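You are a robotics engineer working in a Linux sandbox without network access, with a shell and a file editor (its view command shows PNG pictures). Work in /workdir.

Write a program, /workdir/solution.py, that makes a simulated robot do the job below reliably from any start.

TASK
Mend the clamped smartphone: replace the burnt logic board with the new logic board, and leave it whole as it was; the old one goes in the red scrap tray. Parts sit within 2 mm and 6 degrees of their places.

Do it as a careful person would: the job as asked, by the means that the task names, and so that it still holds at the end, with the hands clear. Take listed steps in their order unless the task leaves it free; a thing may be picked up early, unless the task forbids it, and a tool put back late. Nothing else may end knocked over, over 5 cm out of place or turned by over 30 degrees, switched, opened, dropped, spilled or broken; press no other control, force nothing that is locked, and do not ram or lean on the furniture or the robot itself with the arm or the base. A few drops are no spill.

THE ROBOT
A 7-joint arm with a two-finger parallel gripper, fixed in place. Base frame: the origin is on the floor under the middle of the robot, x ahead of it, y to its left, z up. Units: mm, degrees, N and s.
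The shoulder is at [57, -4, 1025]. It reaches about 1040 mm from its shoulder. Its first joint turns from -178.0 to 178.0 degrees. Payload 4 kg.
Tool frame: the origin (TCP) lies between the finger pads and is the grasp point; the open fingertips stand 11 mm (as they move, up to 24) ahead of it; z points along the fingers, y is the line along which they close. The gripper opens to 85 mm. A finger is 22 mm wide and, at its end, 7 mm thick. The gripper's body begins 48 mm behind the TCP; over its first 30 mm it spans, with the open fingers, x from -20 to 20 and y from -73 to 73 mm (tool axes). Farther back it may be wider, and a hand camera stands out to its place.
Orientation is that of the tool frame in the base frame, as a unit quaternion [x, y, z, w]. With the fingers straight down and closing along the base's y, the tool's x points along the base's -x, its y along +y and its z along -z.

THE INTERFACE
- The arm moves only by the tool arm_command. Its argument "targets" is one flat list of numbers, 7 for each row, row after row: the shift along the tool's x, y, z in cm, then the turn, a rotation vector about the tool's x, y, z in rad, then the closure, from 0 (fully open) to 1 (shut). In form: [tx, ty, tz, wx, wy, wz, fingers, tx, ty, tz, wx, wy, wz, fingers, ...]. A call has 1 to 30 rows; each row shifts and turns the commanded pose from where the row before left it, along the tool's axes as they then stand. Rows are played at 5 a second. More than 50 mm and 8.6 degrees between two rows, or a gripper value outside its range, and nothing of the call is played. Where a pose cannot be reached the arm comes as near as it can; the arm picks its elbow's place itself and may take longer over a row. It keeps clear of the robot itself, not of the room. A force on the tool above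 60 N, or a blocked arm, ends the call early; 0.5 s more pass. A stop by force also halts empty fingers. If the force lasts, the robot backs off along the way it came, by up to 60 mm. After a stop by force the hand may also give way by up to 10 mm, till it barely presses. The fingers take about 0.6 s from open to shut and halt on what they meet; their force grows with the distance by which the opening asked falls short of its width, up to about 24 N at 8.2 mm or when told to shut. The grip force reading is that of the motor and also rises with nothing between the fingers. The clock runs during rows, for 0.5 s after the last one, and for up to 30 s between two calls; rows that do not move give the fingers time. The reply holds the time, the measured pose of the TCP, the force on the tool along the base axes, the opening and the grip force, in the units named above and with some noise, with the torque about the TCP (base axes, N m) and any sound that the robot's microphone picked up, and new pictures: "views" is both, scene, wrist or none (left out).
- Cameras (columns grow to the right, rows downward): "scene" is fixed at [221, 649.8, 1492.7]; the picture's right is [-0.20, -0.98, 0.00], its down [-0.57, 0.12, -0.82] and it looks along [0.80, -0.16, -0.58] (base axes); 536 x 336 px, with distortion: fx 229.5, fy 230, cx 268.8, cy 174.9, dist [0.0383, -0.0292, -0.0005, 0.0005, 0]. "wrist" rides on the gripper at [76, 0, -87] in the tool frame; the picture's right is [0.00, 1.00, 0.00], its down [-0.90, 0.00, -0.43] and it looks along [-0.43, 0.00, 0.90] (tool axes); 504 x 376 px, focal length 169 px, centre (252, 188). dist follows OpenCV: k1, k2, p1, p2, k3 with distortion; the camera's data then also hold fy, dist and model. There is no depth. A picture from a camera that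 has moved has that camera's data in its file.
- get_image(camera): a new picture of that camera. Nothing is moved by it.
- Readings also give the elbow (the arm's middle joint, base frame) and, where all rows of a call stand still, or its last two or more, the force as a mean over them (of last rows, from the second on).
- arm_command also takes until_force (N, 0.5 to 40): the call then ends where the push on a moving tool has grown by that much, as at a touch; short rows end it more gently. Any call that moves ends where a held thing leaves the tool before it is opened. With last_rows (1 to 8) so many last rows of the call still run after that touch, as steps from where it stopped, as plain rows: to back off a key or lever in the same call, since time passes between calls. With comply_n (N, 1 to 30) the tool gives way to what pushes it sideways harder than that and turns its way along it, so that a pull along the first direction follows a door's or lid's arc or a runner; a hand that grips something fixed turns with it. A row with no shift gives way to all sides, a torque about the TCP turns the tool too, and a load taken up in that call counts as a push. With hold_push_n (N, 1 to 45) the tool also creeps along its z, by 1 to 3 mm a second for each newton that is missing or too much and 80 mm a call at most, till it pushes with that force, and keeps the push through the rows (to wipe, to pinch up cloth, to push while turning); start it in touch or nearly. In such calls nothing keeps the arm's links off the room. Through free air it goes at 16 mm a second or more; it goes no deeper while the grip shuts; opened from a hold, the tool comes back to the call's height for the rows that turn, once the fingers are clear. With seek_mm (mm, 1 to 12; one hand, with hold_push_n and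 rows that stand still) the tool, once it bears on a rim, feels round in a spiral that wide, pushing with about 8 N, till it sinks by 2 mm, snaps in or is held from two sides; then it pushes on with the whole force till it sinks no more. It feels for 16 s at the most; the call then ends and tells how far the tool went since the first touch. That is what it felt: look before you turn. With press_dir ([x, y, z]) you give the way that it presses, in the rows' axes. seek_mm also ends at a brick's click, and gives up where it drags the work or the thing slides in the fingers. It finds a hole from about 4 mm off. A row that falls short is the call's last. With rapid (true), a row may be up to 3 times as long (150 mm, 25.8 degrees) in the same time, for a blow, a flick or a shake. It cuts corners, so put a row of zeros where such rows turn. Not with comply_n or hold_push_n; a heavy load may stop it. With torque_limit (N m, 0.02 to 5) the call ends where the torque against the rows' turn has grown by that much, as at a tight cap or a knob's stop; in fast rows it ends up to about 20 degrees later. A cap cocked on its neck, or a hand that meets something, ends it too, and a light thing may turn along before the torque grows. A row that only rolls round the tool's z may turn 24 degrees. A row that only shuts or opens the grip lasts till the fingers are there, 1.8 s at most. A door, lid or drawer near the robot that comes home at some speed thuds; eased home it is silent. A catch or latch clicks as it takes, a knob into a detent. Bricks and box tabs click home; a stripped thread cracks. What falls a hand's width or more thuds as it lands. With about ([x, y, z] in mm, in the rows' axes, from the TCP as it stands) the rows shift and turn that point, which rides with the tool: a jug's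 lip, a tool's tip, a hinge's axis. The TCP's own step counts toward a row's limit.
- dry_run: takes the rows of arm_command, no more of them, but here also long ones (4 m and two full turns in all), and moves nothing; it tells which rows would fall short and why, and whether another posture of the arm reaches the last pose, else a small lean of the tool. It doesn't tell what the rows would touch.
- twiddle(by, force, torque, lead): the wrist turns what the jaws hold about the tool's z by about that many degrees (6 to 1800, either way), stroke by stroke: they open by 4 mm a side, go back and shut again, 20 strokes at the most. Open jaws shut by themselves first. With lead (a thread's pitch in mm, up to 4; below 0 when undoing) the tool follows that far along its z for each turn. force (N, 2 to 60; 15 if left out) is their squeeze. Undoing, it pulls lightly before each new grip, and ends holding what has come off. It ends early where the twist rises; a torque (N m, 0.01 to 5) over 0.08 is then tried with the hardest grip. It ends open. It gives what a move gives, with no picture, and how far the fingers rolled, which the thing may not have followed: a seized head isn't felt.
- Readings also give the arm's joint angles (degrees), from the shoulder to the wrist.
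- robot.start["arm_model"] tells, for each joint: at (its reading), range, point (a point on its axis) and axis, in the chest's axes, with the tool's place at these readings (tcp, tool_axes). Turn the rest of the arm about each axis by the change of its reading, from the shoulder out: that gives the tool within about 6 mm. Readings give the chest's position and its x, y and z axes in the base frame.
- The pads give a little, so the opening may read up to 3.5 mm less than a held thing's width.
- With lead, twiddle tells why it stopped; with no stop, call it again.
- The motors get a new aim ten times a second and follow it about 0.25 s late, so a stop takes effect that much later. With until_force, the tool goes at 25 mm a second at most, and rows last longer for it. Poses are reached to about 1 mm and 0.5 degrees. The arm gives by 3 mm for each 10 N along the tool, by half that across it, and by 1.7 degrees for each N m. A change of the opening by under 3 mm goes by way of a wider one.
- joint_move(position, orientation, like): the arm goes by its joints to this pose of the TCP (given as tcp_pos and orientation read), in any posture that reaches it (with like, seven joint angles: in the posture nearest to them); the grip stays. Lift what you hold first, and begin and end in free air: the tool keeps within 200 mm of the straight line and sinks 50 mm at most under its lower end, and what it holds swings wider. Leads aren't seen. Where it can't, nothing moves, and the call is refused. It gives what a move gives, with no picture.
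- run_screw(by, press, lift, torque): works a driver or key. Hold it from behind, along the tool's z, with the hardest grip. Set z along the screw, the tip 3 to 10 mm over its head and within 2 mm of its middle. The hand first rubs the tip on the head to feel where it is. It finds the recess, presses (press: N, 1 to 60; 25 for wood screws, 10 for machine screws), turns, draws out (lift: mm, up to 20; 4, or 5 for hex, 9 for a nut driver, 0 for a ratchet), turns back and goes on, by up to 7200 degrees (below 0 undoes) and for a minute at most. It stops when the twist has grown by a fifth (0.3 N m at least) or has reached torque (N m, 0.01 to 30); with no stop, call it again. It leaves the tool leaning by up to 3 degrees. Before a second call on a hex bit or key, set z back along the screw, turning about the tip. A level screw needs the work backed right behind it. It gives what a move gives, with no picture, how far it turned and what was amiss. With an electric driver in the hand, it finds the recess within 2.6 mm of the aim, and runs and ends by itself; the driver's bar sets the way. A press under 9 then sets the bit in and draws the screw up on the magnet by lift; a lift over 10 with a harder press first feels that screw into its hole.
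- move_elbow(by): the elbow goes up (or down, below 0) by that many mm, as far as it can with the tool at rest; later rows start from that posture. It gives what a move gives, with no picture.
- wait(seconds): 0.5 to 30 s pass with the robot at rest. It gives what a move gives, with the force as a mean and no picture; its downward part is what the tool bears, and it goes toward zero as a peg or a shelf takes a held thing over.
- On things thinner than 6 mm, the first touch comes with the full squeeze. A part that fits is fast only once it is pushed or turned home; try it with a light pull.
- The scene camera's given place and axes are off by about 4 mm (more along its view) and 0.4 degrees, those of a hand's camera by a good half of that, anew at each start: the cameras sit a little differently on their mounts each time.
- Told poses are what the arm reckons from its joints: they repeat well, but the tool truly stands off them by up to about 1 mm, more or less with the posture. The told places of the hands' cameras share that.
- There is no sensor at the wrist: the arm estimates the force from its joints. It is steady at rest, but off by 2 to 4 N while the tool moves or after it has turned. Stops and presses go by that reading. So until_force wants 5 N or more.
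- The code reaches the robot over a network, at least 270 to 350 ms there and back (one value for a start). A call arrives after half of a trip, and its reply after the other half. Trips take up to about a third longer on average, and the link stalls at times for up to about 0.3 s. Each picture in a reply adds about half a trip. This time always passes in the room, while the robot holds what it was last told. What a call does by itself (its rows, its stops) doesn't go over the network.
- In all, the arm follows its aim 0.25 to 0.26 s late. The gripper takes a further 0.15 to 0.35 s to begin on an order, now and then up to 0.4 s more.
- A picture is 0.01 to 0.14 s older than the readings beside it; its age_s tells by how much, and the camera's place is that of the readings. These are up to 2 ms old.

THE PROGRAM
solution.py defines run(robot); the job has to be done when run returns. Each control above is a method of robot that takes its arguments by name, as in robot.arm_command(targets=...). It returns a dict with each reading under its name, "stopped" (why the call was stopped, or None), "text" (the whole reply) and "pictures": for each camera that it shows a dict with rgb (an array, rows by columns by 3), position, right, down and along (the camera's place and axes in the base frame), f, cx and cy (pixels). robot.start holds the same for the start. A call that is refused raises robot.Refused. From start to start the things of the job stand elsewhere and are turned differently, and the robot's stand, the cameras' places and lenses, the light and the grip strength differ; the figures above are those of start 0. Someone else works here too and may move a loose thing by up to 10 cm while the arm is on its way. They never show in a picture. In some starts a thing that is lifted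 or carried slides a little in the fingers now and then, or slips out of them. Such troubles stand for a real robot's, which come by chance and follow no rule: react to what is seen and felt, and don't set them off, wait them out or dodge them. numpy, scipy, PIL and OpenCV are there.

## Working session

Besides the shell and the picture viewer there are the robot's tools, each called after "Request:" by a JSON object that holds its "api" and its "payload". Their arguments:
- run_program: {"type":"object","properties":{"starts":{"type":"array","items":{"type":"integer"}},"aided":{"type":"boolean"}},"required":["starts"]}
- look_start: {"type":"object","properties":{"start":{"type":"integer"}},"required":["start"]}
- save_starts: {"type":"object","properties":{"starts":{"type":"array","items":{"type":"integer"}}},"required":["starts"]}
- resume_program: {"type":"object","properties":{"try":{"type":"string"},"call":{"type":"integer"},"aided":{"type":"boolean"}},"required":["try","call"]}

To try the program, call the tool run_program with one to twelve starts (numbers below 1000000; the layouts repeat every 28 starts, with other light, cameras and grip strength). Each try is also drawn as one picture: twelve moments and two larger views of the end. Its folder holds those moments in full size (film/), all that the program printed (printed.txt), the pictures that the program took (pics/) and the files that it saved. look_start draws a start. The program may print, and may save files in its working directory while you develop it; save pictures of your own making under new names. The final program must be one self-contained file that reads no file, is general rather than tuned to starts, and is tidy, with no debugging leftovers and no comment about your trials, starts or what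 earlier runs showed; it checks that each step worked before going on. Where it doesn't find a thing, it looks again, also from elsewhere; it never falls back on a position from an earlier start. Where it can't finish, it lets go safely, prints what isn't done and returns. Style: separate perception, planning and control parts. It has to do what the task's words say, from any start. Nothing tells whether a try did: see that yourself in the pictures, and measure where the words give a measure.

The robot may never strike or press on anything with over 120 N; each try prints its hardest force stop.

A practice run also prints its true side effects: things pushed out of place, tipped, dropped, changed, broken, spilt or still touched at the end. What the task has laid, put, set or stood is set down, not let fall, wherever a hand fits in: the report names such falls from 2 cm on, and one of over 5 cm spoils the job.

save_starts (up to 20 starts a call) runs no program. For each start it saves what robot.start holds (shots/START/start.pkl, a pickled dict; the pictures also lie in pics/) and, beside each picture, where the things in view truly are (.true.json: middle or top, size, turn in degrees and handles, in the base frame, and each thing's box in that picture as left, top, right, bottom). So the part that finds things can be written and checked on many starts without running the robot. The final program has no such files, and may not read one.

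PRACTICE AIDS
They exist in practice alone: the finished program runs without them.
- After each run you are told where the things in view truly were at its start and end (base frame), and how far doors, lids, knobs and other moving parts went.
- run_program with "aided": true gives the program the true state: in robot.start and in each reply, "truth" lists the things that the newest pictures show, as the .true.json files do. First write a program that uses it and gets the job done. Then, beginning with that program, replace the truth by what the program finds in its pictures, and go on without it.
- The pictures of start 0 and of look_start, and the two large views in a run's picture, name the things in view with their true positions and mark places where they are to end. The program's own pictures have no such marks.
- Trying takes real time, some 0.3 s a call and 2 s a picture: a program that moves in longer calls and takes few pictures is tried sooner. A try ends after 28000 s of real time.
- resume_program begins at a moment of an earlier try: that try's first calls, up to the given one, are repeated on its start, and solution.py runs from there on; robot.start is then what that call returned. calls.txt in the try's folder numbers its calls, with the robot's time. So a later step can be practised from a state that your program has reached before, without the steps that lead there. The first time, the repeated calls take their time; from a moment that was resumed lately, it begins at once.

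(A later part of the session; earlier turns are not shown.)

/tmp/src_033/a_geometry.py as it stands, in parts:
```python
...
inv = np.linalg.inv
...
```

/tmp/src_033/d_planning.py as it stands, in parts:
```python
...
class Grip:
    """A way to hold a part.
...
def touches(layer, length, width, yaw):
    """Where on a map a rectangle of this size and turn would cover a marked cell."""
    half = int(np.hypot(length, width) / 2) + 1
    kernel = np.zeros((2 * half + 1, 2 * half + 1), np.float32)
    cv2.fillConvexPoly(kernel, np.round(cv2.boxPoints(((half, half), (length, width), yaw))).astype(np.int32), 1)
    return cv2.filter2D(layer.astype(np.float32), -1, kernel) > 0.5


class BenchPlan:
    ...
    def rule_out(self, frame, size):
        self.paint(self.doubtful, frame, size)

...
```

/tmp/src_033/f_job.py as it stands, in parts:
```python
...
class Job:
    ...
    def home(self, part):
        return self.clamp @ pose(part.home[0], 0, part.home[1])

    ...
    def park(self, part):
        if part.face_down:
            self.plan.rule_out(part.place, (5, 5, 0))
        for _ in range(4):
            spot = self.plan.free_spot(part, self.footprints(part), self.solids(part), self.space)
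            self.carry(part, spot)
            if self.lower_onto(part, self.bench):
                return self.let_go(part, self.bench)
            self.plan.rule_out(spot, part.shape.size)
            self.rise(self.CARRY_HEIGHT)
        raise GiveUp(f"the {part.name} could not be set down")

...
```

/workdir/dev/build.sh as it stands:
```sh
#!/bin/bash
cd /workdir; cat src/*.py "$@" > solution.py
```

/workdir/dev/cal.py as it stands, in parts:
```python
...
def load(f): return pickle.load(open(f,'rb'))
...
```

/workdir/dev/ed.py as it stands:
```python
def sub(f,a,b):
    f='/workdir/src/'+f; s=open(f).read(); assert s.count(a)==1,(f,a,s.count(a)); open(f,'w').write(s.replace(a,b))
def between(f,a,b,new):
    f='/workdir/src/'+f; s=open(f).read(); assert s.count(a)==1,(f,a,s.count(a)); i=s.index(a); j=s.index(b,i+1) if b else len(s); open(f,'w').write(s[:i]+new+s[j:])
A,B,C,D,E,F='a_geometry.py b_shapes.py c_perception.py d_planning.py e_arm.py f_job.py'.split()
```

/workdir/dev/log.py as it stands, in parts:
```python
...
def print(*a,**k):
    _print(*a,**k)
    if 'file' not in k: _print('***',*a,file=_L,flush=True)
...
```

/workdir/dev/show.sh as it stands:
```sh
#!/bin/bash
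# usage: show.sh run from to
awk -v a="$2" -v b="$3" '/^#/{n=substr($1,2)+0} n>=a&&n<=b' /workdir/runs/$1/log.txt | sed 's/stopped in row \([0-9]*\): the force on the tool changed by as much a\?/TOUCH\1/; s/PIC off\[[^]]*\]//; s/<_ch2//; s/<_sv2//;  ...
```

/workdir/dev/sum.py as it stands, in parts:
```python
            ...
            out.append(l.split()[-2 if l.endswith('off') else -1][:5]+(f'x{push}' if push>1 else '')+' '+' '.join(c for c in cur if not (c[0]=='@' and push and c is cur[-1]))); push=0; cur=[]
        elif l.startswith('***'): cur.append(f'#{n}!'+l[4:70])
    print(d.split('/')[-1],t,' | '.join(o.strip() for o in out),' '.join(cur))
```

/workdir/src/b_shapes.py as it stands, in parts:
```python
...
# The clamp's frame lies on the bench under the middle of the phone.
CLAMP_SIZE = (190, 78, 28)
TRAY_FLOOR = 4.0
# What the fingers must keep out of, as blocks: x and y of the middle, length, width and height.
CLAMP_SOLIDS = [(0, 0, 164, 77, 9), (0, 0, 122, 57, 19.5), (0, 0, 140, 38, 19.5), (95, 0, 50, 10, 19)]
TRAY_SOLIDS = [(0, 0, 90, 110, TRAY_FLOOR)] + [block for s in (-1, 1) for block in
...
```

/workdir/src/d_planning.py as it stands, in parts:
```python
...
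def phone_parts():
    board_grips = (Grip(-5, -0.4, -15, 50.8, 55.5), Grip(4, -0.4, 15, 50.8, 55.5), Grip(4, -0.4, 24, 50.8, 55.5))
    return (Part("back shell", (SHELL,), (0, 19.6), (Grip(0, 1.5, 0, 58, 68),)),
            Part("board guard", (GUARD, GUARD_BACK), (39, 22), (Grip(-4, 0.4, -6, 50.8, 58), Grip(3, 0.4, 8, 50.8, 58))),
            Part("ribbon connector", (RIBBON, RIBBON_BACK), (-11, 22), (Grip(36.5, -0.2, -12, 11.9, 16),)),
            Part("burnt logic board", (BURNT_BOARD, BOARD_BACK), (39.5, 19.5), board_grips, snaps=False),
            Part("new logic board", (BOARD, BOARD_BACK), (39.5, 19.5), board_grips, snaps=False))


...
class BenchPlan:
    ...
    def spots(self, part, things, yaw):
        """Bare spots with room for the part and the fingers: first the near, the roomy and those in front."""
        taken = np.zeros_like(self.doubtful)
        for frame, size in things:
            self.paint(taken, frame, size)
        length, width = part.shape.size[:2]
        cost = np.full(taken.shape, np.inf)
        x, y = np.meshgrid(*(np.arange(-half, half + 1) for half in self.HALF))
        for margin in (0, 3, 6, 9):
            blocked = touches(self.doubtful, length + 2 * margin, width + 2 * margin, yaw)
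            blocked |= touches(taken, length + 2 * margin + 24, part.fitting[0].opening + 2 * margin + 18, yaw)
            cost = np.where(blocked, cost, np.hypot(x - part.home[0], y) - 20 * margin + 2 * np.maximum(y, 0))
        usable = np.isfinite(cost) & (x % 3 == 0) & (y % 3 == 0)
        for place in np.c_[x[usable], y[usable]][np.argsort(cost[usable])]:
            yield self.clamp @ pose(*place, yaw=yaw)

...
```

View /tmp/m1.png

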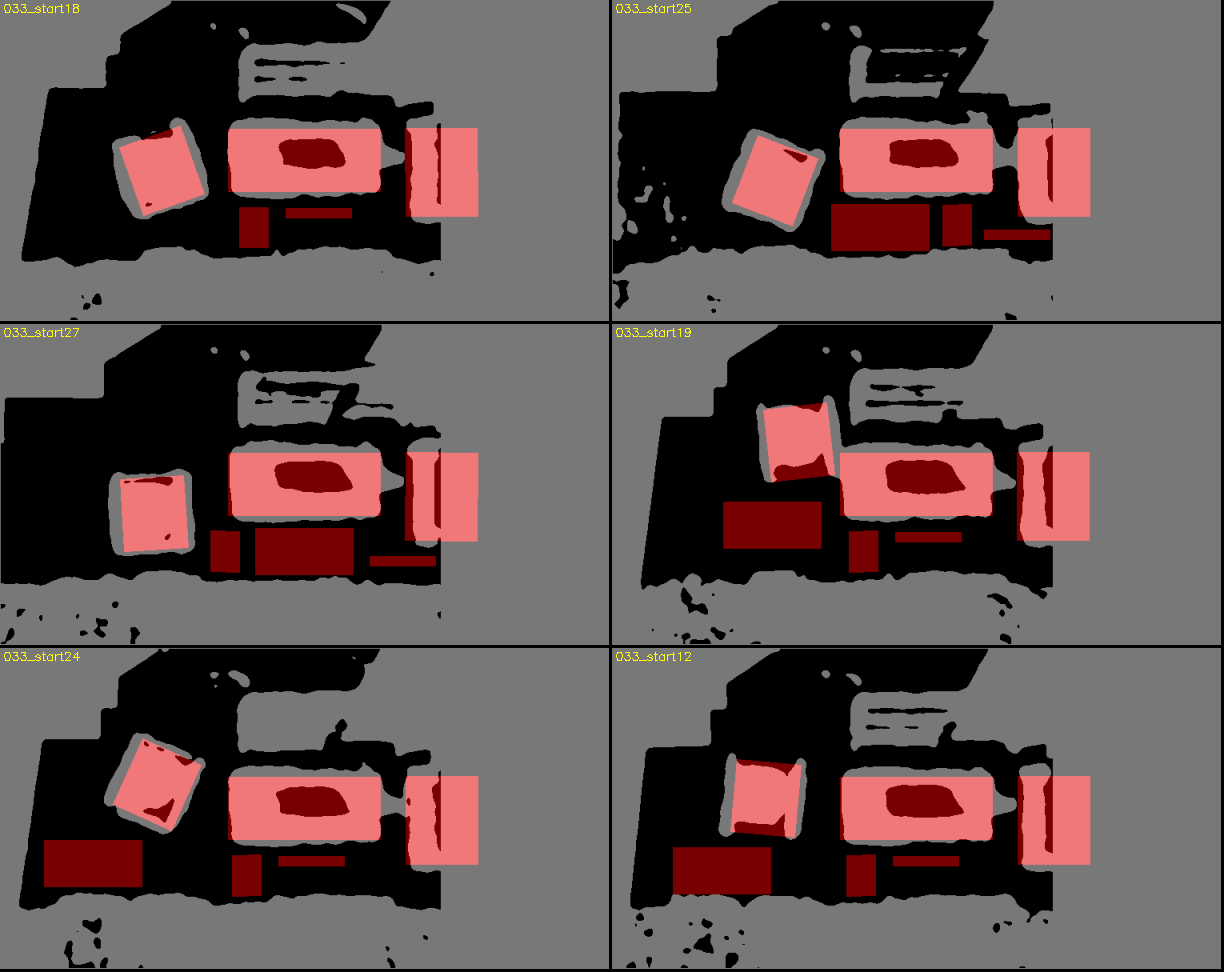

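```bash
cd /workdir && cat > /tmp/e.py <<'E'
exec(open('dev/ed.py').read())
sub(B,'CLAMP_SIZE = (190, 78, 28)','CLAMP_SIZE = (190, 88, 28)')
sub(B,'(0, 0, 164, 77, 9)','(0, 0, 172, 88, 9)')
sub(D,'Grip(0, 1.5, 0, 58, 68)','Grip(0, 1.5, 0, 58, 65)')
between(D,'''        for margin in (0, 3, 6, 9):''','''        usable =''','''        for margin in (-10, -7, -4, 0, 3, 6, 9):
            room = 2 * max(margin, 0)
            blocked = touches(self.doubtful, length + 2 * margin, max(width + 2 * margin, 12), yaw)
            blocked |= touches(taken, length + room + 24, part.fitting[0].opening + room + 18, yaw)
            cost = np.where(blocked, cost, np.hypot(x - part.home[0], y) - 20 * margin + 2 * np.maximum(y, 0))
        last_x, last_y = (inv(self.clamp) @ part.place)[:2, 3]
        cost += 100 * (np.hypot(x - last_x, y - last_y) < 15)
''')
sub(D,'''        """Bare spots with room for the part and the fingers: first the near, the roomy and those in front."""''',
'''        """Bare spots with room for the part and the fingers.

        The near, the roomy and those in front come first.  The place from which the part has just
        been taken comes late, and so do spots that touch the blurred rim of doubtful ground.
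        """''')
sub(F,'''        if part.face_down:
            self.plan.rule_out(part.place, (5, 5, 0))
''','')
E
python3 /tmp/e.py; W=170 dev/show.sh 033_start15 100 116 | grep -v home_in | head -30; SC=0.42 python3 dev/plans.py 033 026 025_start3 025_start6 025_start7 022_start1 022_start2 022_start4 024_start5
```

```text
#100 t214.8 swing<sight tip[-182.3 71.4] low46.9 y121 p12.2 w45.2 F[0 -5 0] 
#101 t216.8 swing<sight tip[-183.9 70.6] low36.9 y121 p12.1 w45.2 F[0 -4 0] 
 fit board sight<transfer n1 [-179.2 64.4 16.4 0 0 30.8] d[0 0.7 0 0 0 -0.4] e0.57 c0.86 s1.00
#102 t218.5 rise<look_for tip[-183 70.5] low70.6 y121 p12.1 w45.2 F[0 -3 -1] 
#103 t220.7 look_from<look_for tip[-149.2 -49.5] low74.2 y105 p25.2 w85.2 F[0 -3 1] J[52 40 -12 94 22 22 -18] r-0 b20 
#104 t230.1 look_from<look_for tip[-200.5 16.8] low81.1 y-165 p0.2 w85.2 F[1 0 0] J[57 72 -37 23 34 89 80] r87 b87 
 fit board settled<look_for n2 [-179.5 64.2 15.8 1.4 0.2 31.3] d[-0.4 -1.5 3.8 -3 -0.6 -0.6] e0.76 c0.97 s1.00
 fit board settled<look_for n2 [-179.6 64.1 16 0 0 30.9] d[-0.1 0 0 0 0 -0.4] e0.77 c0.97 s1.00
 fit board settled<look_for n2 [-179.5 64.1 15.8 1.3 0.3 31.3] d[-0.1 -0.3 0.8 -0.8 -1.3 -0.2] e0.77 c0.97 s1.00
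 fit board settled<look_for n2 [-179.6 64.1 16 0 0 30.9] d[0 0 0 0 0 -0.3] e0.78 c0.97 s1.00
 fit board settled<look_for n2 [-179.5 64.1 15.8 1.3 0.3 31.3] d[-0.3 -0.8 2.2 -1.9 -0.9 -0.5] e0.76 c0.97 s1.00
 fit board settled<look_for n2 [-179.6 64.1 16 0 0 30.9] d[-0.1 0 0 0 0 -0.4] e0.77 c0.97 s1.00
 found new logic board [-179.6 64.1 16 0 0 30.9] truth [-178.8 64.3 19.8] yaw31 tilt0
 grip new logic board [-179.6 64.1 16 0 0 30.9] (0, -0.5, 12, -90) overlap -5.1
#105 t233.7 swing<sight tip[-183.6 71.2] low46.6 y121 p12.1 w45.2 F[0 -3 -1] 
#106 t235.1 swing<sight tip[-184.2 71.1] low36.8 y121 p12.1 w45.2 F[0 -4 0] 
 fit board sight<transfer n1 [-179.4 64 16 0 0 30.9] d[0.1 -0.2 0 0 0 0 ] e0.63 c0.89 s1.00
#111 t241.9 feel_down<reach_for tip[-182.8 70.6] low16.0 y121 p12.1 w45.2 F[-1 1 0] 
#113 t245.6 set_opening<pick tip[-183 70.6] low15.7 y121 p12.2 w36.4 F[0 1 0] 
 fit board pick<transfer n1 [-179.3 63.9 16 0 0 31.2] d[0 -0.1 0 0 0 0.3] e0.76 c0.63 s0.69
#114 t247.9 pick<transfer tip[-183.1 70.5] low24.8 y121 p12.2 w36.4 F[1 0 0] 
#115 t249.0 rise<pick tip[-183.7 71.1] low33.7 y121 p12.2 w36.4 F[0 0 -1] 
#116 t250.4 swing<carry tip[-183.6 71 ] low33.6 y121 p12.2 w36.4 F[0 0 -1] TRUE[0.7 0.4 1.4] -0 tilt0/0
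 fit board follow<check_hold n1 [-179.9 64.3 33.9 0 0 31.2] d[0 0 0 0 0 0] e0.83 c0.65 s1.00
 in hand vs nominal [-0.3 0.1 -0.2 -0.2 -0.1 -0.1]
033_start12 True [[-45, -87], [-276, -24], [-171, -63]]
033_start15 True [[-177, -45], [-63, -87], [18, -72]]
033_start18 True [[-36, -87], [-252, -87], [93, -96]]
033_start19 True [[-180, -51], [-63, -87], [18, -72]]
033_start20 True [[-180, -42], [-60, -87], [21, -72]]
033_start21 True [[-180, -27], [-63, -87], [18, -72]]
033_start23 True [[-180, -66], [-60, -87], [21, -72]]
033_start24 True [[-261, -69], [-66, -87], [15, -72]]
033_start25 True [[-48, -87], [-273, -21], [75, -96]]
033_start26 True [[-177, -72], [-63, -87], [18, -72]]
033_start27 True [[-27, -87], [69, -87], [-282, -102]]
026_start10 True [[-180, -39], [39, -90], [-42, -72]]
026_start11 True [[0, -87], [93, -84], [-240, -96]]
026_start12 True [[0, -87], [93, -84], [-126, -72]]
026_start13 True [[-15, -87], [84, -90], [-141, -72]]
026_start14 True [[-180, -42], [63, -90], [-18, -72]]
026_start15 True [[-180, -48], [39, -90], [-42, -72]]
026_start16 True [[-180, -36], [84, -90], [-12, -72]]
026_start17 True [[0, -87], [93, -84], [-126, -78]]
026_start8 True [[-180, -48], [90, -90], [-12, -72]]
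026_start9 True [[-180, -36], [84, -90], [-12, -72]]
025_start3 True [[-180, -36], [84, -90], [-12, -72]]
025_start6 True [[-180, -48], [84, -90], [-12, -72]]
025_start7 True [[36, -90], [-60, -87], [-138, -96]]
022_start1 True [[-180, -48], [78, -90], [-12, -72]]
022_start2 True [[-180, -48], [84, -90], [-12, -72]]
022_start22 True [[-180, -51], [87, -90], [-12, -72]]
022_start27 True [[0, -87], [-96, -87], [120, -96]]
022_start4 True [[0, -87], [93, -84], [-126, -81]]
024_start5 True [[-180, -51], [69, -90], [-12, -72]]
```

```bash
cd /workdir && cat > /tmp/e.py <<'E'
exec(open('dev/ed.py').read())
sub(D,'2 * np.maximum(y, 0))','2 * np.maximum(y - 50, 0))')
sub(D,'The near, the roomy and those in front come first.  The place from which the part has just\n        been taken comes late, and so do spots that touch the blurred rim of doubtful ground.',
      'The near and the roomy come first.  Late come the cluttered back of the bench, the blurred\n        rim of doubtful ground, and the place from which the part has just been taken.')
E
python3 /tmp/e.py; dev/build.sh dev/log.py; rm -rf /tmp/src_034; cp -r src /tmp/src_034
sed -i "s/elif l.startswith('\*\*\*'): cur.append(f'#{n}!'+l\[4:70\])/elif l.startswith('***'): cur.append(f'#{n}!'+l[4:70].replace('the fingers did not come down on the ground beside','NOGROUND').replace('it slipped out of the fingers','SLIP'))/" dev/sum.py
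```

```text
(no output)
```

Request:
{"api": "run_program", "payload": {"starts": [18,25,27,28,29,30,31,32,33,34,35,36], "aided": true}}

```text
start 18: the program ran to its end; ended at 368 s after 190 calls; force stops 0; side effects: none; picture: runs/034_start18/film.png
truly, at the start (base frame, mm): new logic board middle [346.0, 555.0, 779.0], turned -25.0 degrees; back shell middle [481.0, 438.0, 784.0], turned -45.0 degrees; red scrap tray top [592.0, 306.0, 764.0], turned -45.0 degrees; small block rest middle [346.0, 555.0, 768.0], turned -25.0 degrees
truly, at the end (base frame, mm): back shell middle [481.0, 438.0, 784.0], turned -45.0 degrees; burnt logic board middle [580.0, 311.0, 767.0], turned -46.0 degrees; red scrap tray top [592.0, 306.0, 764.0], turned -45.0 degrees; ribbed rest middle [564.0, 493.0, 768.0], turned -45.0 degrees; red scrap tray middle [592.0, 306.0, 769.0], turned -45.0 degrees; small block rest middle [346.0, 555.0, 768.0], turned -25.0 degrees; data cable USB plug middle [520.0, 617.0, 764.0], turned -45.0 degrees; soldering iron cord middle [594.0, 596.0, 765.0]; soldering iron middle [761.0, 527.0, 785.0], turned 45.0 degrees; soldering station middle [582.0, 707.0, 783.0], turned -45.0 degrees; sim tray middle [507.0, 713.0, 761.0], turned -124.0 degrees; iron rest middle [753.0, 520.0, 776.0], turned -45.0 degrees; soldering tile middle [856.0, 417.0, 761.0], turned -45.0 degrees; glass dish middle [813.0, 672.0, 776.0], turned -45.0 degrees; data cable middle [323.0, 809.0, 762.0]
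truly, parts that move: soldering station dial turns from 0 (shut) to 140 (open) degrees: 0 at the start, 0 to 0 on the way, 0 at the end
done: take the back shell off
done: take the board guard off
done: take the ribbon connector off
done: put the burnt logic board in the scrap tray
done: fit the new logic board
done: fit the ribbon connector
done: fit the board guard
done: fit the back shell

start 25: the program ran to its end; ended at 447 s after 224 calls; force stops 0; side effects: none; picture: runs/034_start25/film.png
truly, at the start (base frame, mm): new logic board middle [373.0, 581.0, 779.0], turned -66.0 degrees; back shell middle [516.0, 474.0, 784.0], turned -45.0 degrees; red scrap tray top [627.0, 342.0, 764.0], turned -45.0 degrees; red scrap tray middle [627.0, 342.0, 769.0], turned -45.0 degrees
truly, at the end (base frame, mm): back shell middle [516.0, 474.0, 784.0], turned -45.0 degrees; burnt logic board middle [614.0, 346.0, 767.0], turned -45.0 degrees; red scrap tray top [627.0, 342.0, 764.0], turned -45.0 degrees; ribbed rest middle [599.0, 528.0, 768.0], turned -45.0 degrees; red scrap tray middle [627.0, 342.0, 769.0], turned -45.0 degrees; small block rest middle [373.0, 581.0, 768.0], turned -66.0 degrees; data cable USB plug middle [555.0, 653.0, 764.0], turned -45.0 degrees; soldering iron cord middle [629.0, 632.0, 765.0]; soldering iron middle [796.0, 563.0, 785.0], turned 45.0 degrees; soldering station middle [617.0, 742.0, 783.0], turned -45.0 degrees; sim tray middle [542.0, 749.0, 761.0], turned -124.0 degrees; iron rest middle [788.0, 555.0, 776.0], turned -45.0 degrees; blue repair board middle [865.0, 473.0, 765.0], turned -36.0 degrees; parts tray middle [519.0, 848.0, 770.0], turned -132.0 degrees; soldering tile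 middle [891.0, 453.0, 761.0], turned -45.0 degrees; rosin tub lid middle [653.0, 850.0, 784.0], turned -95.0 degrees
truly, parts that move: soldering station dial turns from 0 (shut) to 140 (open) degrees: 0 at the start, 0 to 0 on the way, 0 at the end; tweezer leg turns from 0 (shut) to 3 (open) degrees: -0 at the start, -0 to -0 on the way, -0 at the end
done: take the back shell off
done: take the board guard off
done: take the ribbon connector off
done: put the burnt logic board in the scrap tray
done: fit the new logic board
done: fit the ribbon connector
done: fit the board guard
done: fit the back shell

start 27: the program ran to its end; ended at 504 s after 264 calls; force stops 0; side effects: none; picture: runs/034_start27/film.png
truly, at the start (base frame, mm): new logic board middle [358.0, 651.0, 779.0], turned -41.0 degrees; back shell middle [516.0, 545.0, 784.0], turned -45.0 degrees; red scrap tray top [627.0, 412.0, 764.0], turned -45.0 degrees
truly, at the end (base frame, mm): back shell middle [516.0, 545.0, 784.0], turned -45.0 degrees; burnt logic board middle [617.0, 419.0, 767.0], turned -44.0 degrees; red scrap tray top [626.0, 413.0, 764.0], turned -45.0 degrees; ribbed rest middle [599.0, 599.0, 768.0], turned -45.0 degrees; red scrap tray middle [626.0, 413.0, 769.0], turned -45.0 degrees; small block rest middle [358.0, 652.0, 768.0], turned -42.0 degrees; data cable USB plug middle [555.0, 723.0, 764.0], turned -45.0 degrees; soldering iron cord middle [629.0, 702.0, 765.0]; soldering iron middle [796.0, 634.0, 785.0], turned 45.0 degrees; soldering station middle [617.0, 813.0, 783.0], turned -45.0 degrees; sim tray middle [542.0, 820.0, 761.0], turned -124.0 degrees; iron rest middle [788.0, 626.0, 776.0], turned -45.0 degrees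; stencil pouch middle [572.0, 869.0, 761.0], turned -134.0 degrees; blue repair board middle [865.0, 544.0, 765.0], turned -36.0 degrees; parts tray middle [519.0, 919.0, 770.0], turned -132.0 degrees; soldering tile middle [891.0, 524.0, 761.0], turned -45.0 degrees
done: take the back shell off
done: take the board guard off
done: take the ribbon connector off
done: put the burnt logic board in the scrap tray
done: fit the new logic board
done: fit the ribbon connector
board guard: it slipped out of the fingers
board guard: it slipped out of the fingers
done: fit the board guard
done: fit the back shell

start 28: the program ran to its end; ended at 383 s after 207 calls; force stops 0; side effects: none; picture: runs/034_start28/film.png
truly, at the start (base frame, mm): new logic board middle [463.0, 555.0, 779.0], turned -60.0 degrees; back shell middle [552.0, 438.0, 784.0], turned -45.0 degrees; red scrap tray top [663.0, 306.0, 764.0], turned -45.0 degrees
truly, at the end (base frame, mm): back shell middle [552.0, 438.0, 784.0], turned -45.0 degrees; burnt logic board middle [652.0, 311.0, 767.0], turned -45.0 degrees; red scrap tray top [663.0, 306.0, 764.0], turned -45.0 degrees; ribbed rest middle [634.0, 493.0, 768.0], turned -45.0 degrees; small block rest middle [463.0, 555.0, 768.0], turned -60.0 degrees; red scrap tray middle [663.0, 306.0, 769.0], turned -45.0 degrees; data cable USB plug middle [591.0, 617.0, 764.0], turned -45.0 degrees; soldering iron cord middle [664.0, 596.0, 765.0]; soldering iron middle [832.0, 527.0, 785.0], turned 45.0 degrees; soldering station middle [652.0, 707.0, 783.0], turned -45.0 degrees; sim tray middle [578.0, 713.0, 761.0], turned -124.0 degrees; iron rest middle [824.0, 520.0, 776.0], turned -45.0 degrees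; soldering station dial middle [613.0, 743.0, 780.0], turned to 0.0 degrees (shut 0.0, open 140.0); stencil pouch middle [608.0, 763.0, 761.0], turned -134.0 degrees; gasket card middle [549.0, 780.0, 769.0], turned -132.0 degrees; connector strip middle [525.0, 779.0, 766.0], turned -42.0 degrees
truly, parts that move: soldering station dial turns from 0 (shut) to 140 (open) degrees: 0 at the start, 0 to 0 on the way, 0 at the end
done: take the back shell off
done: take the board guard off
done: take the ribbon connector off
done: put the burnt logic board in the scrap tray
done: fit the new logic board
done: fit the ribbon connector
done: fit the board guard
done: fit the back shell

start 29: the program ran to its end; ended at 385 s after 195 calls; force stops 0; side effects: none; picture: runs/034_start29/film.png
truly, at the start (base frame, mm): new logic board middle [391.0, 671.0, 779.0], turned -48.0 degrees; back shell middle [481.0, 509.0, 784.0], turned -45.0 degrees; red scrap tray top [592.0, 377.0, 764.0], turned -45.0 degrees
truly, at the end (base frame, mm): back shell middle [481.0, 509.0, 784.0], turned -45.0 degrees; burnt logic board middle [581.0, 382.0, 767.0], turned -45.0 degrees; red scrap tray top [592.0, 377.0, 764.0], turned -45.0 degrees; ribbed rest middle [564.0, 564.0, 768.0], turned -45.0 degrees; red scrap tray middle [592.0, 377.0, 769.0], turned -45.0 degrees; data cable USB plug middle [520.0, 688.0, 764.0], turned -45.0 degrees; small block rest middle [391.0, 671.0, 768.0], turned -48.0 degrees; soldering iron cord middle [594.0, 667.0, 765.0]; soldering iron middle [761.0, 598.0, 785.0], turned 45.0 degrees; soldering station middle [582.0, 777.0, 783.0], turned -45.0 degrees; sim tray middle [507.0, 784.0, 761.0], turned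 -124.0 degrees; iron rest middle [753.0, 590.0, 776.0], turned -45.0 degrees; soldering station dial middle [542.0, 814.0, 780.0], turned to 0.0 degrees (shut 0.0, open 140.0); stencil pouch middle [537.0, 834.0, 761.0], turned -134.0 degrees; gasket card middle [479.0, 850.0, 769.0], turned -132.0 degrees; connector strip middle [454.0, 850.0, 766.0], turned -42.0 degrees
truly, parts that move: soldering station dial turns from 0 (shut) to 140 (open) degrees: 0 at the start, 0 to 0 on the way, 0 at the end
back shell: it slipped out of the fingers
done: take the back shell off
done: take the board guard off
done: take the ribbon connector off
done: put the burnt logic board in the scrap tray
done: fit the new logic board
done: fit the ribbon connector
done: fit the board guard
done: fit the back shell

start 30: the program ran to its end; ended at 496 s after 255 calls; force stops 0; side effects: none; picture: runs/034_start30/film.png
truly, at the start (base frame, mm): new logic board middle [415.0, 658.0, 779.0], turned -58.0 degrees; back shell middle [516.0, 474.0, 784.0], turned -45.0 degrees; red scrap tray top [627.0, 342.0, 764.0], turned -45.0 degrees
truly, at the end (base frame, mm): back shell middle [516.0, 474.0, 784.0], turned -45.0 degrees; burnt logic board middle [616.0, 349.0, 767.0], turned -46.0 degrees; red scrap tray top [628.0, 342.0, 764.0], turned -45.0 degrees; ribbed rest middle [599.0, 528.0, 768.0], turned -45.0 degrees; red scrap tray middle [628.0, 342.0, 769.0], turned -45.0 degrees; data cable USB plug middle [555.0, 653.0, 764.0], turned -45.0 degrees; soldering iron cord middle [629.0, 632.0, 765.0]; small block rest middle [415.0, 658.0, 768.0], turned -58.0 degrees; soldering iron middle [796.0, 563.0, 785.0], turned 45.0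 degrees; soldering station middle [617.0, 742.0, 783.0], turned -45.0 degrees; sim tray middle [542.0, 749.0, 761.0], turned -124.0 degrees; iron rest middle [788.0, 555.0, 776.0], turned -45.0 degrees; blue repair board middle [865.0, 473.0, 765.0], turned -36.0 degrees; soldering tile middle [891.0, 453.0, 761.0], turned -45.0 degrees; reworked board middle [916.0, 428.0, 764.0], turned -52.0 degrees; glass dish middle [848.0, 707.0, 776.0], turned -45.0 degrees
truly, parts that move: soldering station dial turns from 0 (shut) to 140 (open) degrees: 0 at the start, 0 to 0 on the way, 0 at the end
done: take the back shell off
done: take the board guard off
done: take the ribbon connector off
done: put the burnt logic board in the scrap tray
done: fit the new logic board
ribbon connector: it slipped out of the fingers
done: fit the ribbon connector
done: fit the board guard
back shell: it slipped out of the fingers
done: fit the back shell

start 31: the program ran to its end; ended at 407 s after 198 calls; force stops 0; side effects: none; picture: runs/034_start31/film.png
truly, at the start (base frame, mm): new logic board middle [494.0, 513.0, 779.0], turned -46.0 degrees; back shell middle [551.0, 368.0, 784.0], turned -45.0 degrees; red scrap tray top [662.0, 236.0, 764.0], turned -45.0 degrees; small block rest middle [494.0, 513.0, 768.0], turned -46.0 degrees
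truly, at the end (base frame, mm): back shell middle [551.0, 368.0, 784.0], turned -45.0 degrees; burnt logic board middle [653.0, 243.0, 767.0], turned -45.0 degrees; red scrap tray top [662.0, 236.0, 764.0], turned -45.0 degrees; ribbed rest middle [634.0, 422.0, 768.0], turned -45.0 degrees; small block rest middle [494.0, 513.0, 768.0], turned -46.0 degrees; red scrap tray middle [662.0, 236.0, 769.0], turned -45.0 degrees; data cable USB plug middle [590.0, 547.0, 764.0], turned -45.0 degrees; soldering iron cord middle [664.0, 526.0, 765.0]; soldering iron middle [831.0, 457.0, 785.0], turned 45.0 degrees; soldering station middle [652.0, 636.0, 783.0], turned -45.0 degrees; sim tray middle [578.0, 643.0, 761.0], turned -124.0 degrees; iron rest middle [824.0, 449.0, 776.0], turned -45.0 degrees; soldering station dial middle [613.0, 672.0, 780.0], turned to 0.0 degrees (shut 0.0, open 140.0); stencil pouch middle [607.0, 693.0, 761.0], turned -134.0 degrees; blue repair board middle [900.0, 367.0, 765.0], turned -36.0 degrees; soldering tile middle [926.0, 347.0, 761.0], turned -45.0 degrees
truly, parts that move: hot plate dial turns from 0 (shut) to 140 (open) degrees: 0 at the start, 0 to 0 on the way, 0 at the end; soldering station dial turns from 0 (shut) to 140 (open) degrees: 0 at the start, 0 to 0 on the way, 0 at the end
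done: take the back shell off
done: take the board guard off
done: take the ribbon connector off
done: put the burnt logic board in the scrap tray
done: fit the new logic board
done: fit the ribbon connector
done: fit the board guard
done: fit the back shell

start 32: the program ran to its end; ended at 448 s after 228 calls; force stops 0; side effects: none; picture: runs/034_start32/film.png
truly, at the start (base frame, mm): new logic board middle [410.0, 509.0, 779.0], turned -57.0 degrees; back shell middle [551.0, 368.0, 784.0], turned -45.0 degrees; red scrap tray top [662.0, 236.0, 764.0], turned -45.0 degrees; red scrap tray middle [662.0, 236.0, 769.0], turned -45.0 degrees
truly, at the end (base frame, mm): back shell middle [551.0, 368.0, 784.0], turned -45.0 degrees; burnt logic board middle [652.0, 242.0, 767.0], turned -46.0 degrees; red scrap tray top [662.0, 236.0, 764.0], turned -45.0 degrees; ribbed rest middle [634.0, 422.0, 768.0], turned -45.0 degrees; red scrap tray middle [662.0, 236.0, 769.0], turned -45.0 degrees; data cable USB plug middle [590.0, 547.0, 764.0], turned -45.0 degrees; soldering iron cord middle [664.0, 526.0, 765.0]; small block rest middle [410.0, 509.0, 768.0], turned -57.0 degrees; soldering iron middle [831.0, 457.0, 785.0], turned 45.0 degrees; soldering station middle [652.0, 636.0, 783.0], turned -45.0 degrees; sim tray middle [578.0, 643.0, 761.0], turned -124.0 degrees; iron rest middle [824.0, 449.0, 776.0], turned -45.0 degrees; soldering station dial middle [613.0, 672.0, 780.0], turned to 0.0 degrees (shut 0.0, open 140.0); stencil pouch middle [607.0, 693.0, 761.0], turned -134.0 degrees; gasket card middle [549.0, 709.0, 769.0], turned -132.0 degrees; connector strip middle [525.0, 708.0, 766.0], turned -42.0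 degrees
truly, parts that move: soldering station dial turns from 0 (shut) to 140 (open) degrees: 0 at the start, 0 to 0 on the way, 0 at the end
done: take the back shell off
board guard: it slipped out of the fingers
done: take the board guard off
done: take the ribbon connector off
done: put the burnt logic board in the scrap tray
done: fit the new logic board
done: fit the ribbon connector
done: fit the board guard
done: fit the back shell

start 33: the program ran to its end; ended at 477 s after 244 calls; force stops 0; side effects: none; picture: runs/034_start33/film.png
truly, at the start (base frame, mm): new logic board middle [396.0, 541.0, 779.0], turned -78.0 degrees; back shell middle [481.0, 368.0, 784.0], turned -45.0 degrees; red scrap tray top [592.0, 236.0, 764.0], turned -45.0 degrees; red scrap tray middle [592.0, 236.0, 769.0], turned -45.0 degrees; ribbed rest middle [563.0, 422.0, 768.0], turned -45.0 degrees
truly, at the end (base frame, mm): back shell middle [481.0, 368.0, 784.0], turned -45.0 degrees; burnt logic board middle [581.0, 242.0, 767.0], turned -46.0 degrees; red scrap tray top [592.0, 236.0, 764.0], turned -45.0 degrees; ribbed rest middle [563.0, 422.0, 768.0], turned -45.0 degrees; red scrap tray middle [592.0, 236.0, 769.0], turned -45.0 degrees; data cable USB plug middle [520.0, 547.0, 764.0], turned -45.0 degrees; small block rest middle [396.0, 541.0, 768.0], turned -78.0 degrees; soldering iron cord middle [593.0, 526.0, 765.0]; soldering iron middle [761.0, 457.0, 785.0], turned 45.0 degrees; soldering station middle [581.0, 636.0, 783.0], turned -45.0 degrees; sim tray middle [507.0, 643.0, 761.0], turned -124.0 degrees; iron rest middle [753.0, 449.0, 776.0], turned -45.0 degrees; stencil pouch middle [537.0, 693.0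, 761.0], turned -134.0 degrees; gasket card middle [478.0, 709.0, 769.0], turned -132.0 degrees; connector strip middle [478.0, 735.0, 766.0], turned -42.0 degrees; parts tray middle [484.0, 742.0, 770.0], turned -132.0 degrees
truly, parts that move: soldering station dial turns from 0 (shut) to 140 (open) degrees: 0 at the start, 0 to 0 on the way, 0 at the end
done: take the back shell off
done: take the board guard off
done: take the ribbon connector off
done: put the burnt logic board in the scrap tray
new logic board: it is no longer between the fingers
done: fit the new logic board
done: fit the ribbon connector
done: fit the board guard
done: fit the back shell

start 34: the program ran to its end; ended at 385 s after 202 calls; force stops 0; side effects: none; picture: runs/034_start34/film.png
truly, at the start (base frame, mm): new logic board middle [469.0, 537.0, 779.0], turned -69.0 degrees; back shell middle [551.0, 368.0, 784.0], turned -45.0 degrees; red scrap tray top [662.0, 236.0, 764.0], turned -45.0 degrees; red scrap tray middle [662.0, 236.0, 769.0], turned -45.0 degrees; ribbed rest middle [634.0, 422.0, 768.0], turned -45.0 degrees
truly, at the end (base frame, mm): back shell middle [551.0, 368.0, 784.0], turned -45.0 degrees; burnt logic board middle [653.0, 242.0, 767.0], turned -44.0 degrees; red scrap tray top [662.0, 236.0, 764.0], turned -45.0 degrees; ribbed rest middle [634.0, 422.0, 768.0], turned -45.0 degrees; red scrap tray middle [662.0, 236.0, 769.0], turned -45.0 degrees; data cable USB plug middle [590.0, 547.0, 764.0], turned -45.0 degrees; small block rest middle [469.0, 537.0, 768.0], turned -69.0 degrees; soldering iron cord middle [664.0, 526.0, 765.0]; soldering iron middle [831.0, 457.0, 785.0], turned 45.0 degrees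; soldering station middle [652.0, 636.0, 783.0], turned -45.0 degrees; sim tray middle [578.0, 643.0, 761.0], turned -124.0 degrees; iron rest middle [824.0, 449.0, 776.0], turned -45.0 degrees; stencil pouch middle [607.0, 693.0, 761.0], turned -134.0 degrees; blue repair board middle [900.0, 367.0, 765.0], turned -36.0 degrees; parts tray middle [555.0, 742.0, 770.0], turned -132.0 degrees; soldering tile middle [926.0, 347.0, 761.0], turned -45.0 degrees
truly, parts that move: soldering station dial turns from 0 (shut) to 140 (open) degrees: 0 at the start, 0 to 0 on the way, 0 at the end
done: take the back shell off
done: take the board guard off
done: take the ribbon connector off
burnt logic board: the fingers closed to 54.8 mm
done: put the burnt logic board in the scrap tray
done: fit the new logic board
done: fit the ribbon connector
done: fit the board guard
done: fit the back shell

start 35: the program ran to its end; ended at 335 s after 136 calls; force stops 0; side effects: none; picture: runs/034_start35/film.png
truly, at the start (base frame, mm): new logic board middle [357.0, 601.0, 779.0], turned -51.0 degrees; back shell middle [516.0, 474.0, 784.0], turned -45.0 degrees; red scrap tray top [627.0, 342.0, 764.0], turned -45.0 degrees; small block rest middle [357.0, 601.0, 768.0], turned -51.0 degrees; red scrap tray middle [627.0, 342.0, 769.0], turned -45.0 degrees; ribbed rest middle [599.0, 528.0, 768.0], turned -45.0 degrees
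truly, at the end (base frame, mm): new logic board middle [397.0, 566.0, 767.0], turned -50.0 degrees; board guard middle [488.0, 382.0, 762.0], turned -45.0 degrees; back shell middle [420.0, 446.0, 764.0], turned -45.0 degrees; burnt logic board middle [614.0, 346.0, 767.0], turned -46.0 degrees; red scrap tray top [626.0, 341.0, 764.0], turned -45.0 degrees; red scrap tray middle [626.0, 341.0, 769.0], turned -45.0 degrees; ribbed rest middle [599.0, 528.0, 768.0], turned -45.0 degrees; soldering iron middle [796.0, 563.0, 785.0], turned 45.0 degrees; soldering iron cord middle [629.0, 632.0, 765.0]; data cable USB plug middle [555.0, 653.0, 764.0], turned -45.0 degrees; iron rest middle [788.0, 555.0, 776.0], turned -45.0 degrees; blue repair board middle [865.0, 473.0, 765.0], turned -36.0 degrees; small block rest middle [357.0, 601.0, 768.0], turned -51.0 degrees; soldering tile middle [891.0, 453.0, 761.0], turned -45.0 degrees; soldering station middle [617.0, 742.0, 783.0], turned -45.0 degrees; board change leaflet middle [845.0, 164.0, 893.0], turned -47.0 degrees
done: take the back shell off
done: take the board guard off
ribbon connector: it slipped out of the fingers
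done: take the ribbon connector off
done: put the burnt logic board in the scrap tray
new logic board: it is no longer between the fingers
stopped: the logic board was not found
not done: fit the new logic board; fit the ribbon connector; fit the board guard; fit the back shell

start 36: the program ran to its end; ended at 13 s after 5 calls; force stops 0; side effects: none; picture: runs/034_start36/film.png
truly, at the start (base frame, mm): new logic board middle [419.0, 643.0, 779.0], turned -46.0 degrees; back shell middle [481.0, 509.0, 784.0], turned -45.0 degrees; red scrap tray top [592.0, 377.0, 764.0], turned -45.0 degrees
truly, at the end (base frame, mm): new logic board middle [419.0, 643.0, 779.0], turned -46.0 degrees; back shell middle [481.0, 509.0, 784.0], turned -45.0 degrees; red scrap tray top [592.0, 377.0, 764.0], turned -45.0 degrees
stopped: the arm fell short of a pose
not done: take the back shell off; take the board guard off; take the ribbon connector off; put the burnt logic board in the scrap tray; fit the new logic board; fit the ribbon connector; fit the board guard; fit the back shell
the hand could not be withdrawn: the arm fell short of a pose
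```

```bash
cd /workdir; python3 dev/sum.py 034 | cut -c1-330; W=260 dev/show.sh 034_start36 0 10; python3 - <<'E'
import pickle
S=pickle.load(open('/workdir/shots/36/start.pkl','rb')); print(S['joint angles'],S['tcp_pos'],S['orientation'])
E
```

```text
034_start18 t368.1 shell @-39,-86 | guard @76,-85 | conne @-91,73 | tray @163,-19 | board | conne | guard | shell 
034_start25 t446.8 shell @-50,-86 | guard @-270,-23 | conne @113,-65 | tray @162,-22 | board #109:H[-1.3,0.0,-0.6,0.4,3.9,0.4] #110:H[-0.8,-0.1,-0.5,0.4,3.8,0.3] | conne | guard L L @-261,23 | shell 
034_start27 t503.6 shell @-46,-87 | guard @76,-87 | conne @-195,-103 | tray @163,-18 | board | conne | guardx2 #174!board guard: SLIP L L #186!board guard: SLIP L L @72,-79 | shell 
034_start28 t383.1 shell @-260,-69 | guard @-59,-87 | conne @61,-71 | tray @164,-19 | board | conne | guard | shell 
034_start29 t385.1 shell #27!back shell: SLIP L L | guard @-3,-87 | conne @-42,-102 | tray #87:H[0.0,0.2,-2.4,0.2,8.8,1.6] @164,-18 | board | conne | guard | shell 
034_start30 t495.6 shell @-180,-47 | guard @7,-87 | conne @-34,-101 | tray @162,-18 | boardx2 | conne #146!ribbon connector: SLIP L L | guard | shell #211!back shell: SLIP L L @-180,-47 
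034_start31 t406.8 shell @-181,-35 | guard @-60,-87 | conne @62,-72 | tray @162,-17 | board | conne | guard | shell L L 
034_start32 t448.3 shell @-149,99 | guard #52!board guard: SLIP L L | conne @68,-72 | tray @163,-18 | board | conne | guard @-76,-94 | shell 
034_start33 t476.9 shell @-181,-50 | guard @-54,-87 | conne @68,-71 | tray @161,-18 | boardx2 #119!new logic board: it is no longer between the fingers L L @-278,27 | conne | guard | shell 
034_start34 t385.1 shell @-180,-47 | guard @-54,-87 | conne @68,-71 | tray #88!burnt logic board: the fingers closed to 54.8 mm @164,-17 | board | conne | guard | shell 
034_start35 t334.9 shell @-48,-87 | guard @48,-84 | conne #70!ribbon connector: SLIP L L @-227,-92 | tray @163,-21 #126!new logic board: it is no longer between the fingers L L L L L L #134!stopped: the logic board was not found #134!not done: fit the new logic board; fit the ribbon connector; fit t
034_start36 t12.5  #4!stopped: the arm fell short of a pose #4!not done: take the back shell off; take the board guard off; take  #5!the hand could not be withdrawn: the arm fell short of a pose
#0 t0.0 __init__<__init__ tip[-5.4 460 ] low1011.5 y-180 p0.1 w85.2 F[0 0 0] 
#1 t1.3 find_phone<work tip[-5.5 459.2] low1113.6 y-180 p0.1 w85.2 F[-2 0 0] 
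#2 t6.6 unfold<find_phone tip[5 389.3] low1088.1 y98 p25.2 w85.2 F[-1 -2 -1] J[80 -7 -15 108 -3 54 4] r0 b54
#3 t7.8 find_phone<work tip[4.6 388.9] low1088.5 y98 p24.7 w85.2 F[-1 -2 0] J[80 -7 -15 107 -4 55 4] r-0 b55 
#4 t10.9 find_phone<work tip[-62.7 369.7] low1089.1 y108 p24.8 w85.2 F[-2 -2 0] J[122 -8 12 108 3 55 -3] r-0 b55 SHORT out of reach, approached as far as the arm can: row 3 (row 3: the arm would meet the robot's body; short by 32.0 mm and 5.0 degrees) 
*** stopped: the arm fell short of a pose
*** not done: take the back shell off; take the board guard off; take the ribbon connector off; put the burnt logic board in the scrap tray; fit the new logic board; fit the ribbon connector; fit the board guard; fit the back shell
#5 t12.5 withdraw<run tip[-63 370] low1123.6 y108 p24.8 w85.2 F[0 -2 1] J[121 -8 11 102 2 61 -2] r-0 b61 SHORT out of reach, approached as far as the arm can: row 3 (row 3: the arm would meet the robot's body; short by 18.0 mm and 0.0 degrees)
*** the hand could not be withdrawn: the arm fell short of a pose
[94.6, 22.6, -4.9, 82.4, 1.9, 75.0, 80.3] [-5.4, 460.0, 1023.4] [0.0, 1.0, 0.001, -0.001]
```

```bash
cd /workdir && W=190 dev/show.sh 034_start35 118 140 | grep -v "home_in" | awk '/settled/{split($0,a," e"); if(a[length(a)]+0<0.62) next} {print}' | head -50
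```

```text
#120 t260.9 feel_down<reach_for tip[-199.3 -22.2] low16.4 y174 p-14.9 w56.1 F[0 -1 1] 
#121 t263.0 set_opening<pick tip[-199 -22.3] low16.3 y174 p-14.9 w50.7 F[0 -2 4] 
 fit board pick<transfer n1 [-201.1 -22.2 16.1 0 0 -6.8] d[0.5 -0.2 0 0 0 -0.6] e0.94 c0.89 s0.80
#122 t265.3 pick<transfer tip[-198.8 -22.2] low24.2 y174 p-15.1 w50.7 F[-1 -1 -1] 
#123 t266.4 rise<pick tip[-199.6 -22.4] low34.2 y174 p-14.9 w50.7 F[1 -3 -1] 
#124 t267.6 carry<pick tip[-199.4 -22.2] low34.2 y174 p-15.0 w50.7 F[1 -2 -2] TRUE[-0.3 -0.3 1.3] 1 tilt0/0
 fit board follow<check_hold n1 [-201.7 -22.1 34 0 0 -6.7] d[-0.2 0 -0.1 0 0.1 0.1] e0.94 c0.88 s0.98
 in hand vs nominal [0.6 -0.2 -0.6 0.4 0 -0.7]
#125 t270.3 carry<install tip[-117.2 -14.7] low32.8 y176 p-14.8 w44.7 F[1 -2 -2] stopped in row 8: the held thing left the tool; the commande TRUE[-28.8 -6.4 -28.3] -1 tilt15/0
#126 t274.0 carry<install tip[41.6 0.3] low32.5 y-179 p-14.8 w41.7 F[0 0 0] TRUE[-188.1 -17.2 -28.7] -6 tilt15/0
*** new logic board: it is no longer between the fingers
#127 t275.4 rise<recover tip[41 0.5] low55.5 y-179 p-14.8 w42.0 F[-1 -2 0] 
#128 t276.5 rise<look_for tip[41.2 0.5] low69.4 y-179 p-14.8 w41.7 F[0 -1 -2] 
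#129 t280.7 look_from<look_for tip[34.1 -109.6] low78.2 y88 p20.0 w85.2 F[2 -2 1] J[40 33 -4 105 7 22 -6] r-0 b22 
#130 t290.9 look_from<look_for tip[3.3 1.6] low80.9 y178 p-0.1 w85.2 F[0 0 -2] J[36 61 -29 47 26 77 75] r87 b74 
 fit board settled<look_for n2 [159.9 -21.2 3.6 0.3 1.1 0.2] d[0.3 0 -0.4 0.2 -0.7 -0.2] e0.79 c0.43 s1.00
 fit board settled<look_for n2 [159.6 -21.4 4 0 0 -0.5] d[-0.3 -0.1 0 0 0 -0.7] e0.80 c0.43 s1.00
 fit board settled<look_for n2 [159.9 -21.2 3.6 0.3 1.1 0.2] d[2.5 1.1 -3.4 1.7 -1.7 0.4] e0.79 c0.43 s1.00
 fit board settled<look_for n2 [159.5 -21.4 4 0 0 -0.5] d[-0.3 -0.1 0 0 0 -0.7] e0.80 c0.43 s1.00
 fit board settled<look_for n2 [159.9 -21.2 3.5 0.3 1.1 0.2] d[1.3 0.5 -1.8 1 -1.1 0.1] e0.79 c0.43 s1.00
 fit board settled<look_for n2 [159.5 -21.4 4 0 0 -0.5] d[-0.3 -0.1 0 0 0 -0.8] e0.81 c0.43 s1.00
#131 t299.8 look_from<look_for tip[44.7 -86.3] low91.3 y88 p0.3 w85.2 F[2 -3 1] J[36 46 -12 74 10 61 -5] r1 b61 
 fit board settled<look_for n3 [160 -21.5 3.6 0.2 1.1 -0.1] d[0.4 -0.2 -0.4 0.1 -0.7 -0.5] e0.83 c0.42 s1.00
 fit board settled<look_for n3 [159.8 -21.5 4 0 0 -0.2] d[-0.2 0 0 0 0 -0.1] e0.81 c0.43 s1.00
 fit board settled<look_for n3 [160 -21.5 3.6 0.1 1.1 -0.1] d[2.6 0.9 -3.3 1.5 -1.6 0.1] e0.83 c0.42 s1.00
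 fit board settled<look_for n3 [159.8 -21.5 4 0 0 -0.3] d[-0.2 0 0 0 0 -0.2] e0.82 c0.43 s1.00
 fit board settled<look_for n3 [160 -21.5 3.6 0.1 1.1 -0.1] d[1.4 0.3 -1.7 0.8 -1.1 -0.3] e0.83 c0.42 s1.00
 fit board settled<look_for n3 [159.8 -21.5 4 0 0 -0.3] d[-0.2 0 0 0 0 -0.2] e0.82 c0.43 s1.00
 fit board settled<look_for n3 [160 -21.5 3.6 0.1 1.1 -0.1] d[4.2 -0.5 -2.9 -1 0.4 -0.7] e0.83 c0.42 s1.00
 fit board settled<look_for n3 [159.8 -21.5 4 0 0 -0.2] d[-0.2 0 0 0 0 -0.1] e0.82 c0.43 s1.00
 fit board settled<look_for n3 [160 -21.5 3.6 0.1 1.1 -0.1] d[-2.9 0.4 2.1 1.3 1.9 2.1] e0.83 c0.42 s1.00
 fit board settled<look_for n3 [159.8 -21.5 4 0 0 -0.2] d[-0.2 0 0 0 0 -0.1] e0.82 c0.43 s1.00
#132 t307.6 look_from<look_for tip[-58.3 -154.4] low134.1 y88 p25.0 w85.2 F[2 -2 -1] J[55 22 -2 114 20 21 -31] r-10 b20 
 fit board settled<look_for n3 [160.3 -21.6 3.3 -0.2 0.9 -0.5] d[0.7 -0.3 -0.7 -0.3 -0.9 -0.9] e0.80 c0.43 s1.00
 fit board settled<look_for n3 [159.8 -21.6 4 0 0 -0.4] d[-0.5 0 0 0 0 0.1] e0.80 c0.44 s1.00
 fit board settled<look_for n3 [160.2 -21.6 3.3 -0.2 0.9 -0.5] d[2.9 0.8 -3.6 1.2 -1.9 -0.3] e0.81 c0.43 s1.00
 fit board settled<look_for n3 [159.8 -21.6 4 0 0 -0.4] d[-0.5 0 0 0 0 0.1] e0.79 c0.44 s1.00
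 fit board settled<look_for n3 [160.2 -21.6 3.3 -0.2 0.9 -0.5] d[1.6 0.2 -2 0.4 -1.3 -0.7] e0.80 c0.43 s1.00
 fit board settled<look_for n3 [159.8 -21.6 4 0 0 -0.4] d[-0.5 0 0 0 0 0.1] e0.80 c0.44 s1.00
 fit board settled<look_for n3 [160.3 -21.6 3.3 -0.2 0.9 -0.5] d[0.1 0 -0.2 -0.4 -0.6 -0.2] e0.81 c0.43 s1.00
 fit board settled<look_for n3 [159.8 -21.6 4 0 0 -0.4] d[-0.5 0 0 0 0 0.1] e0.79 c0.44 s1.00
 fit board settled<look_for n3 [160.2 -21.6 3.3 -0.2 0.9 -0.5] d[0.7 0 -1 -0.7 -1 -0.4] e0.80 c0.43 s1.00
 fit board settled<look_for n3 [159.8 -21.6 4 0 0 -0.4] d[-0.5 0 0 0 0 0.1] e0.79 c0.44 s1.00
#133 t315.4 look_from<look_for tip[70.7 -186.5] low138.2 y88 p20.1 w85.2 F[0 -2 0] J[24 20 -16 114 9 26 -2] r5 b26 
 fit board settled<look_for n3 [159.5 -21.6 4.4 0.7 1.8 -0.1] d[-0.1 -0.3 0.4 0.6 0 -0.5] e0.83 c0.47 s1.00
 fit board settled<look_for n3 [159.7 -21.5 4 0 0 -0.5] d[0.3 0 0 0 0 -0.4] e0.82 c0.47 s1.00
 fit board settled<look_for n3 [159.5 -21.6 4.4 0.7 1.8 -0.1] d[2 0.8 -2.6 2 -1 0.2] e0.83 c0.47 s1.00
 fit board settled<look_for n3 [159.7 -21.5 4 0 0 -0.5] d[0.3 0 0 0 0 -0.4] e0.82 c0.47 s1.00
 fit board settled<look_for n3 [159.5 -21.6 4.4 0.7 1.7 -0.1] d[-0.5 -0.5 0.8 0.2 0.7 0.1] e0.83 c0.47 s1.00
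 fit board settled<look_for n3 [159.7 -21.5 4 0 0 -0.4] d[0.3 0 0 0 0 -0.4] e0.82 c0.47 s1.00
```

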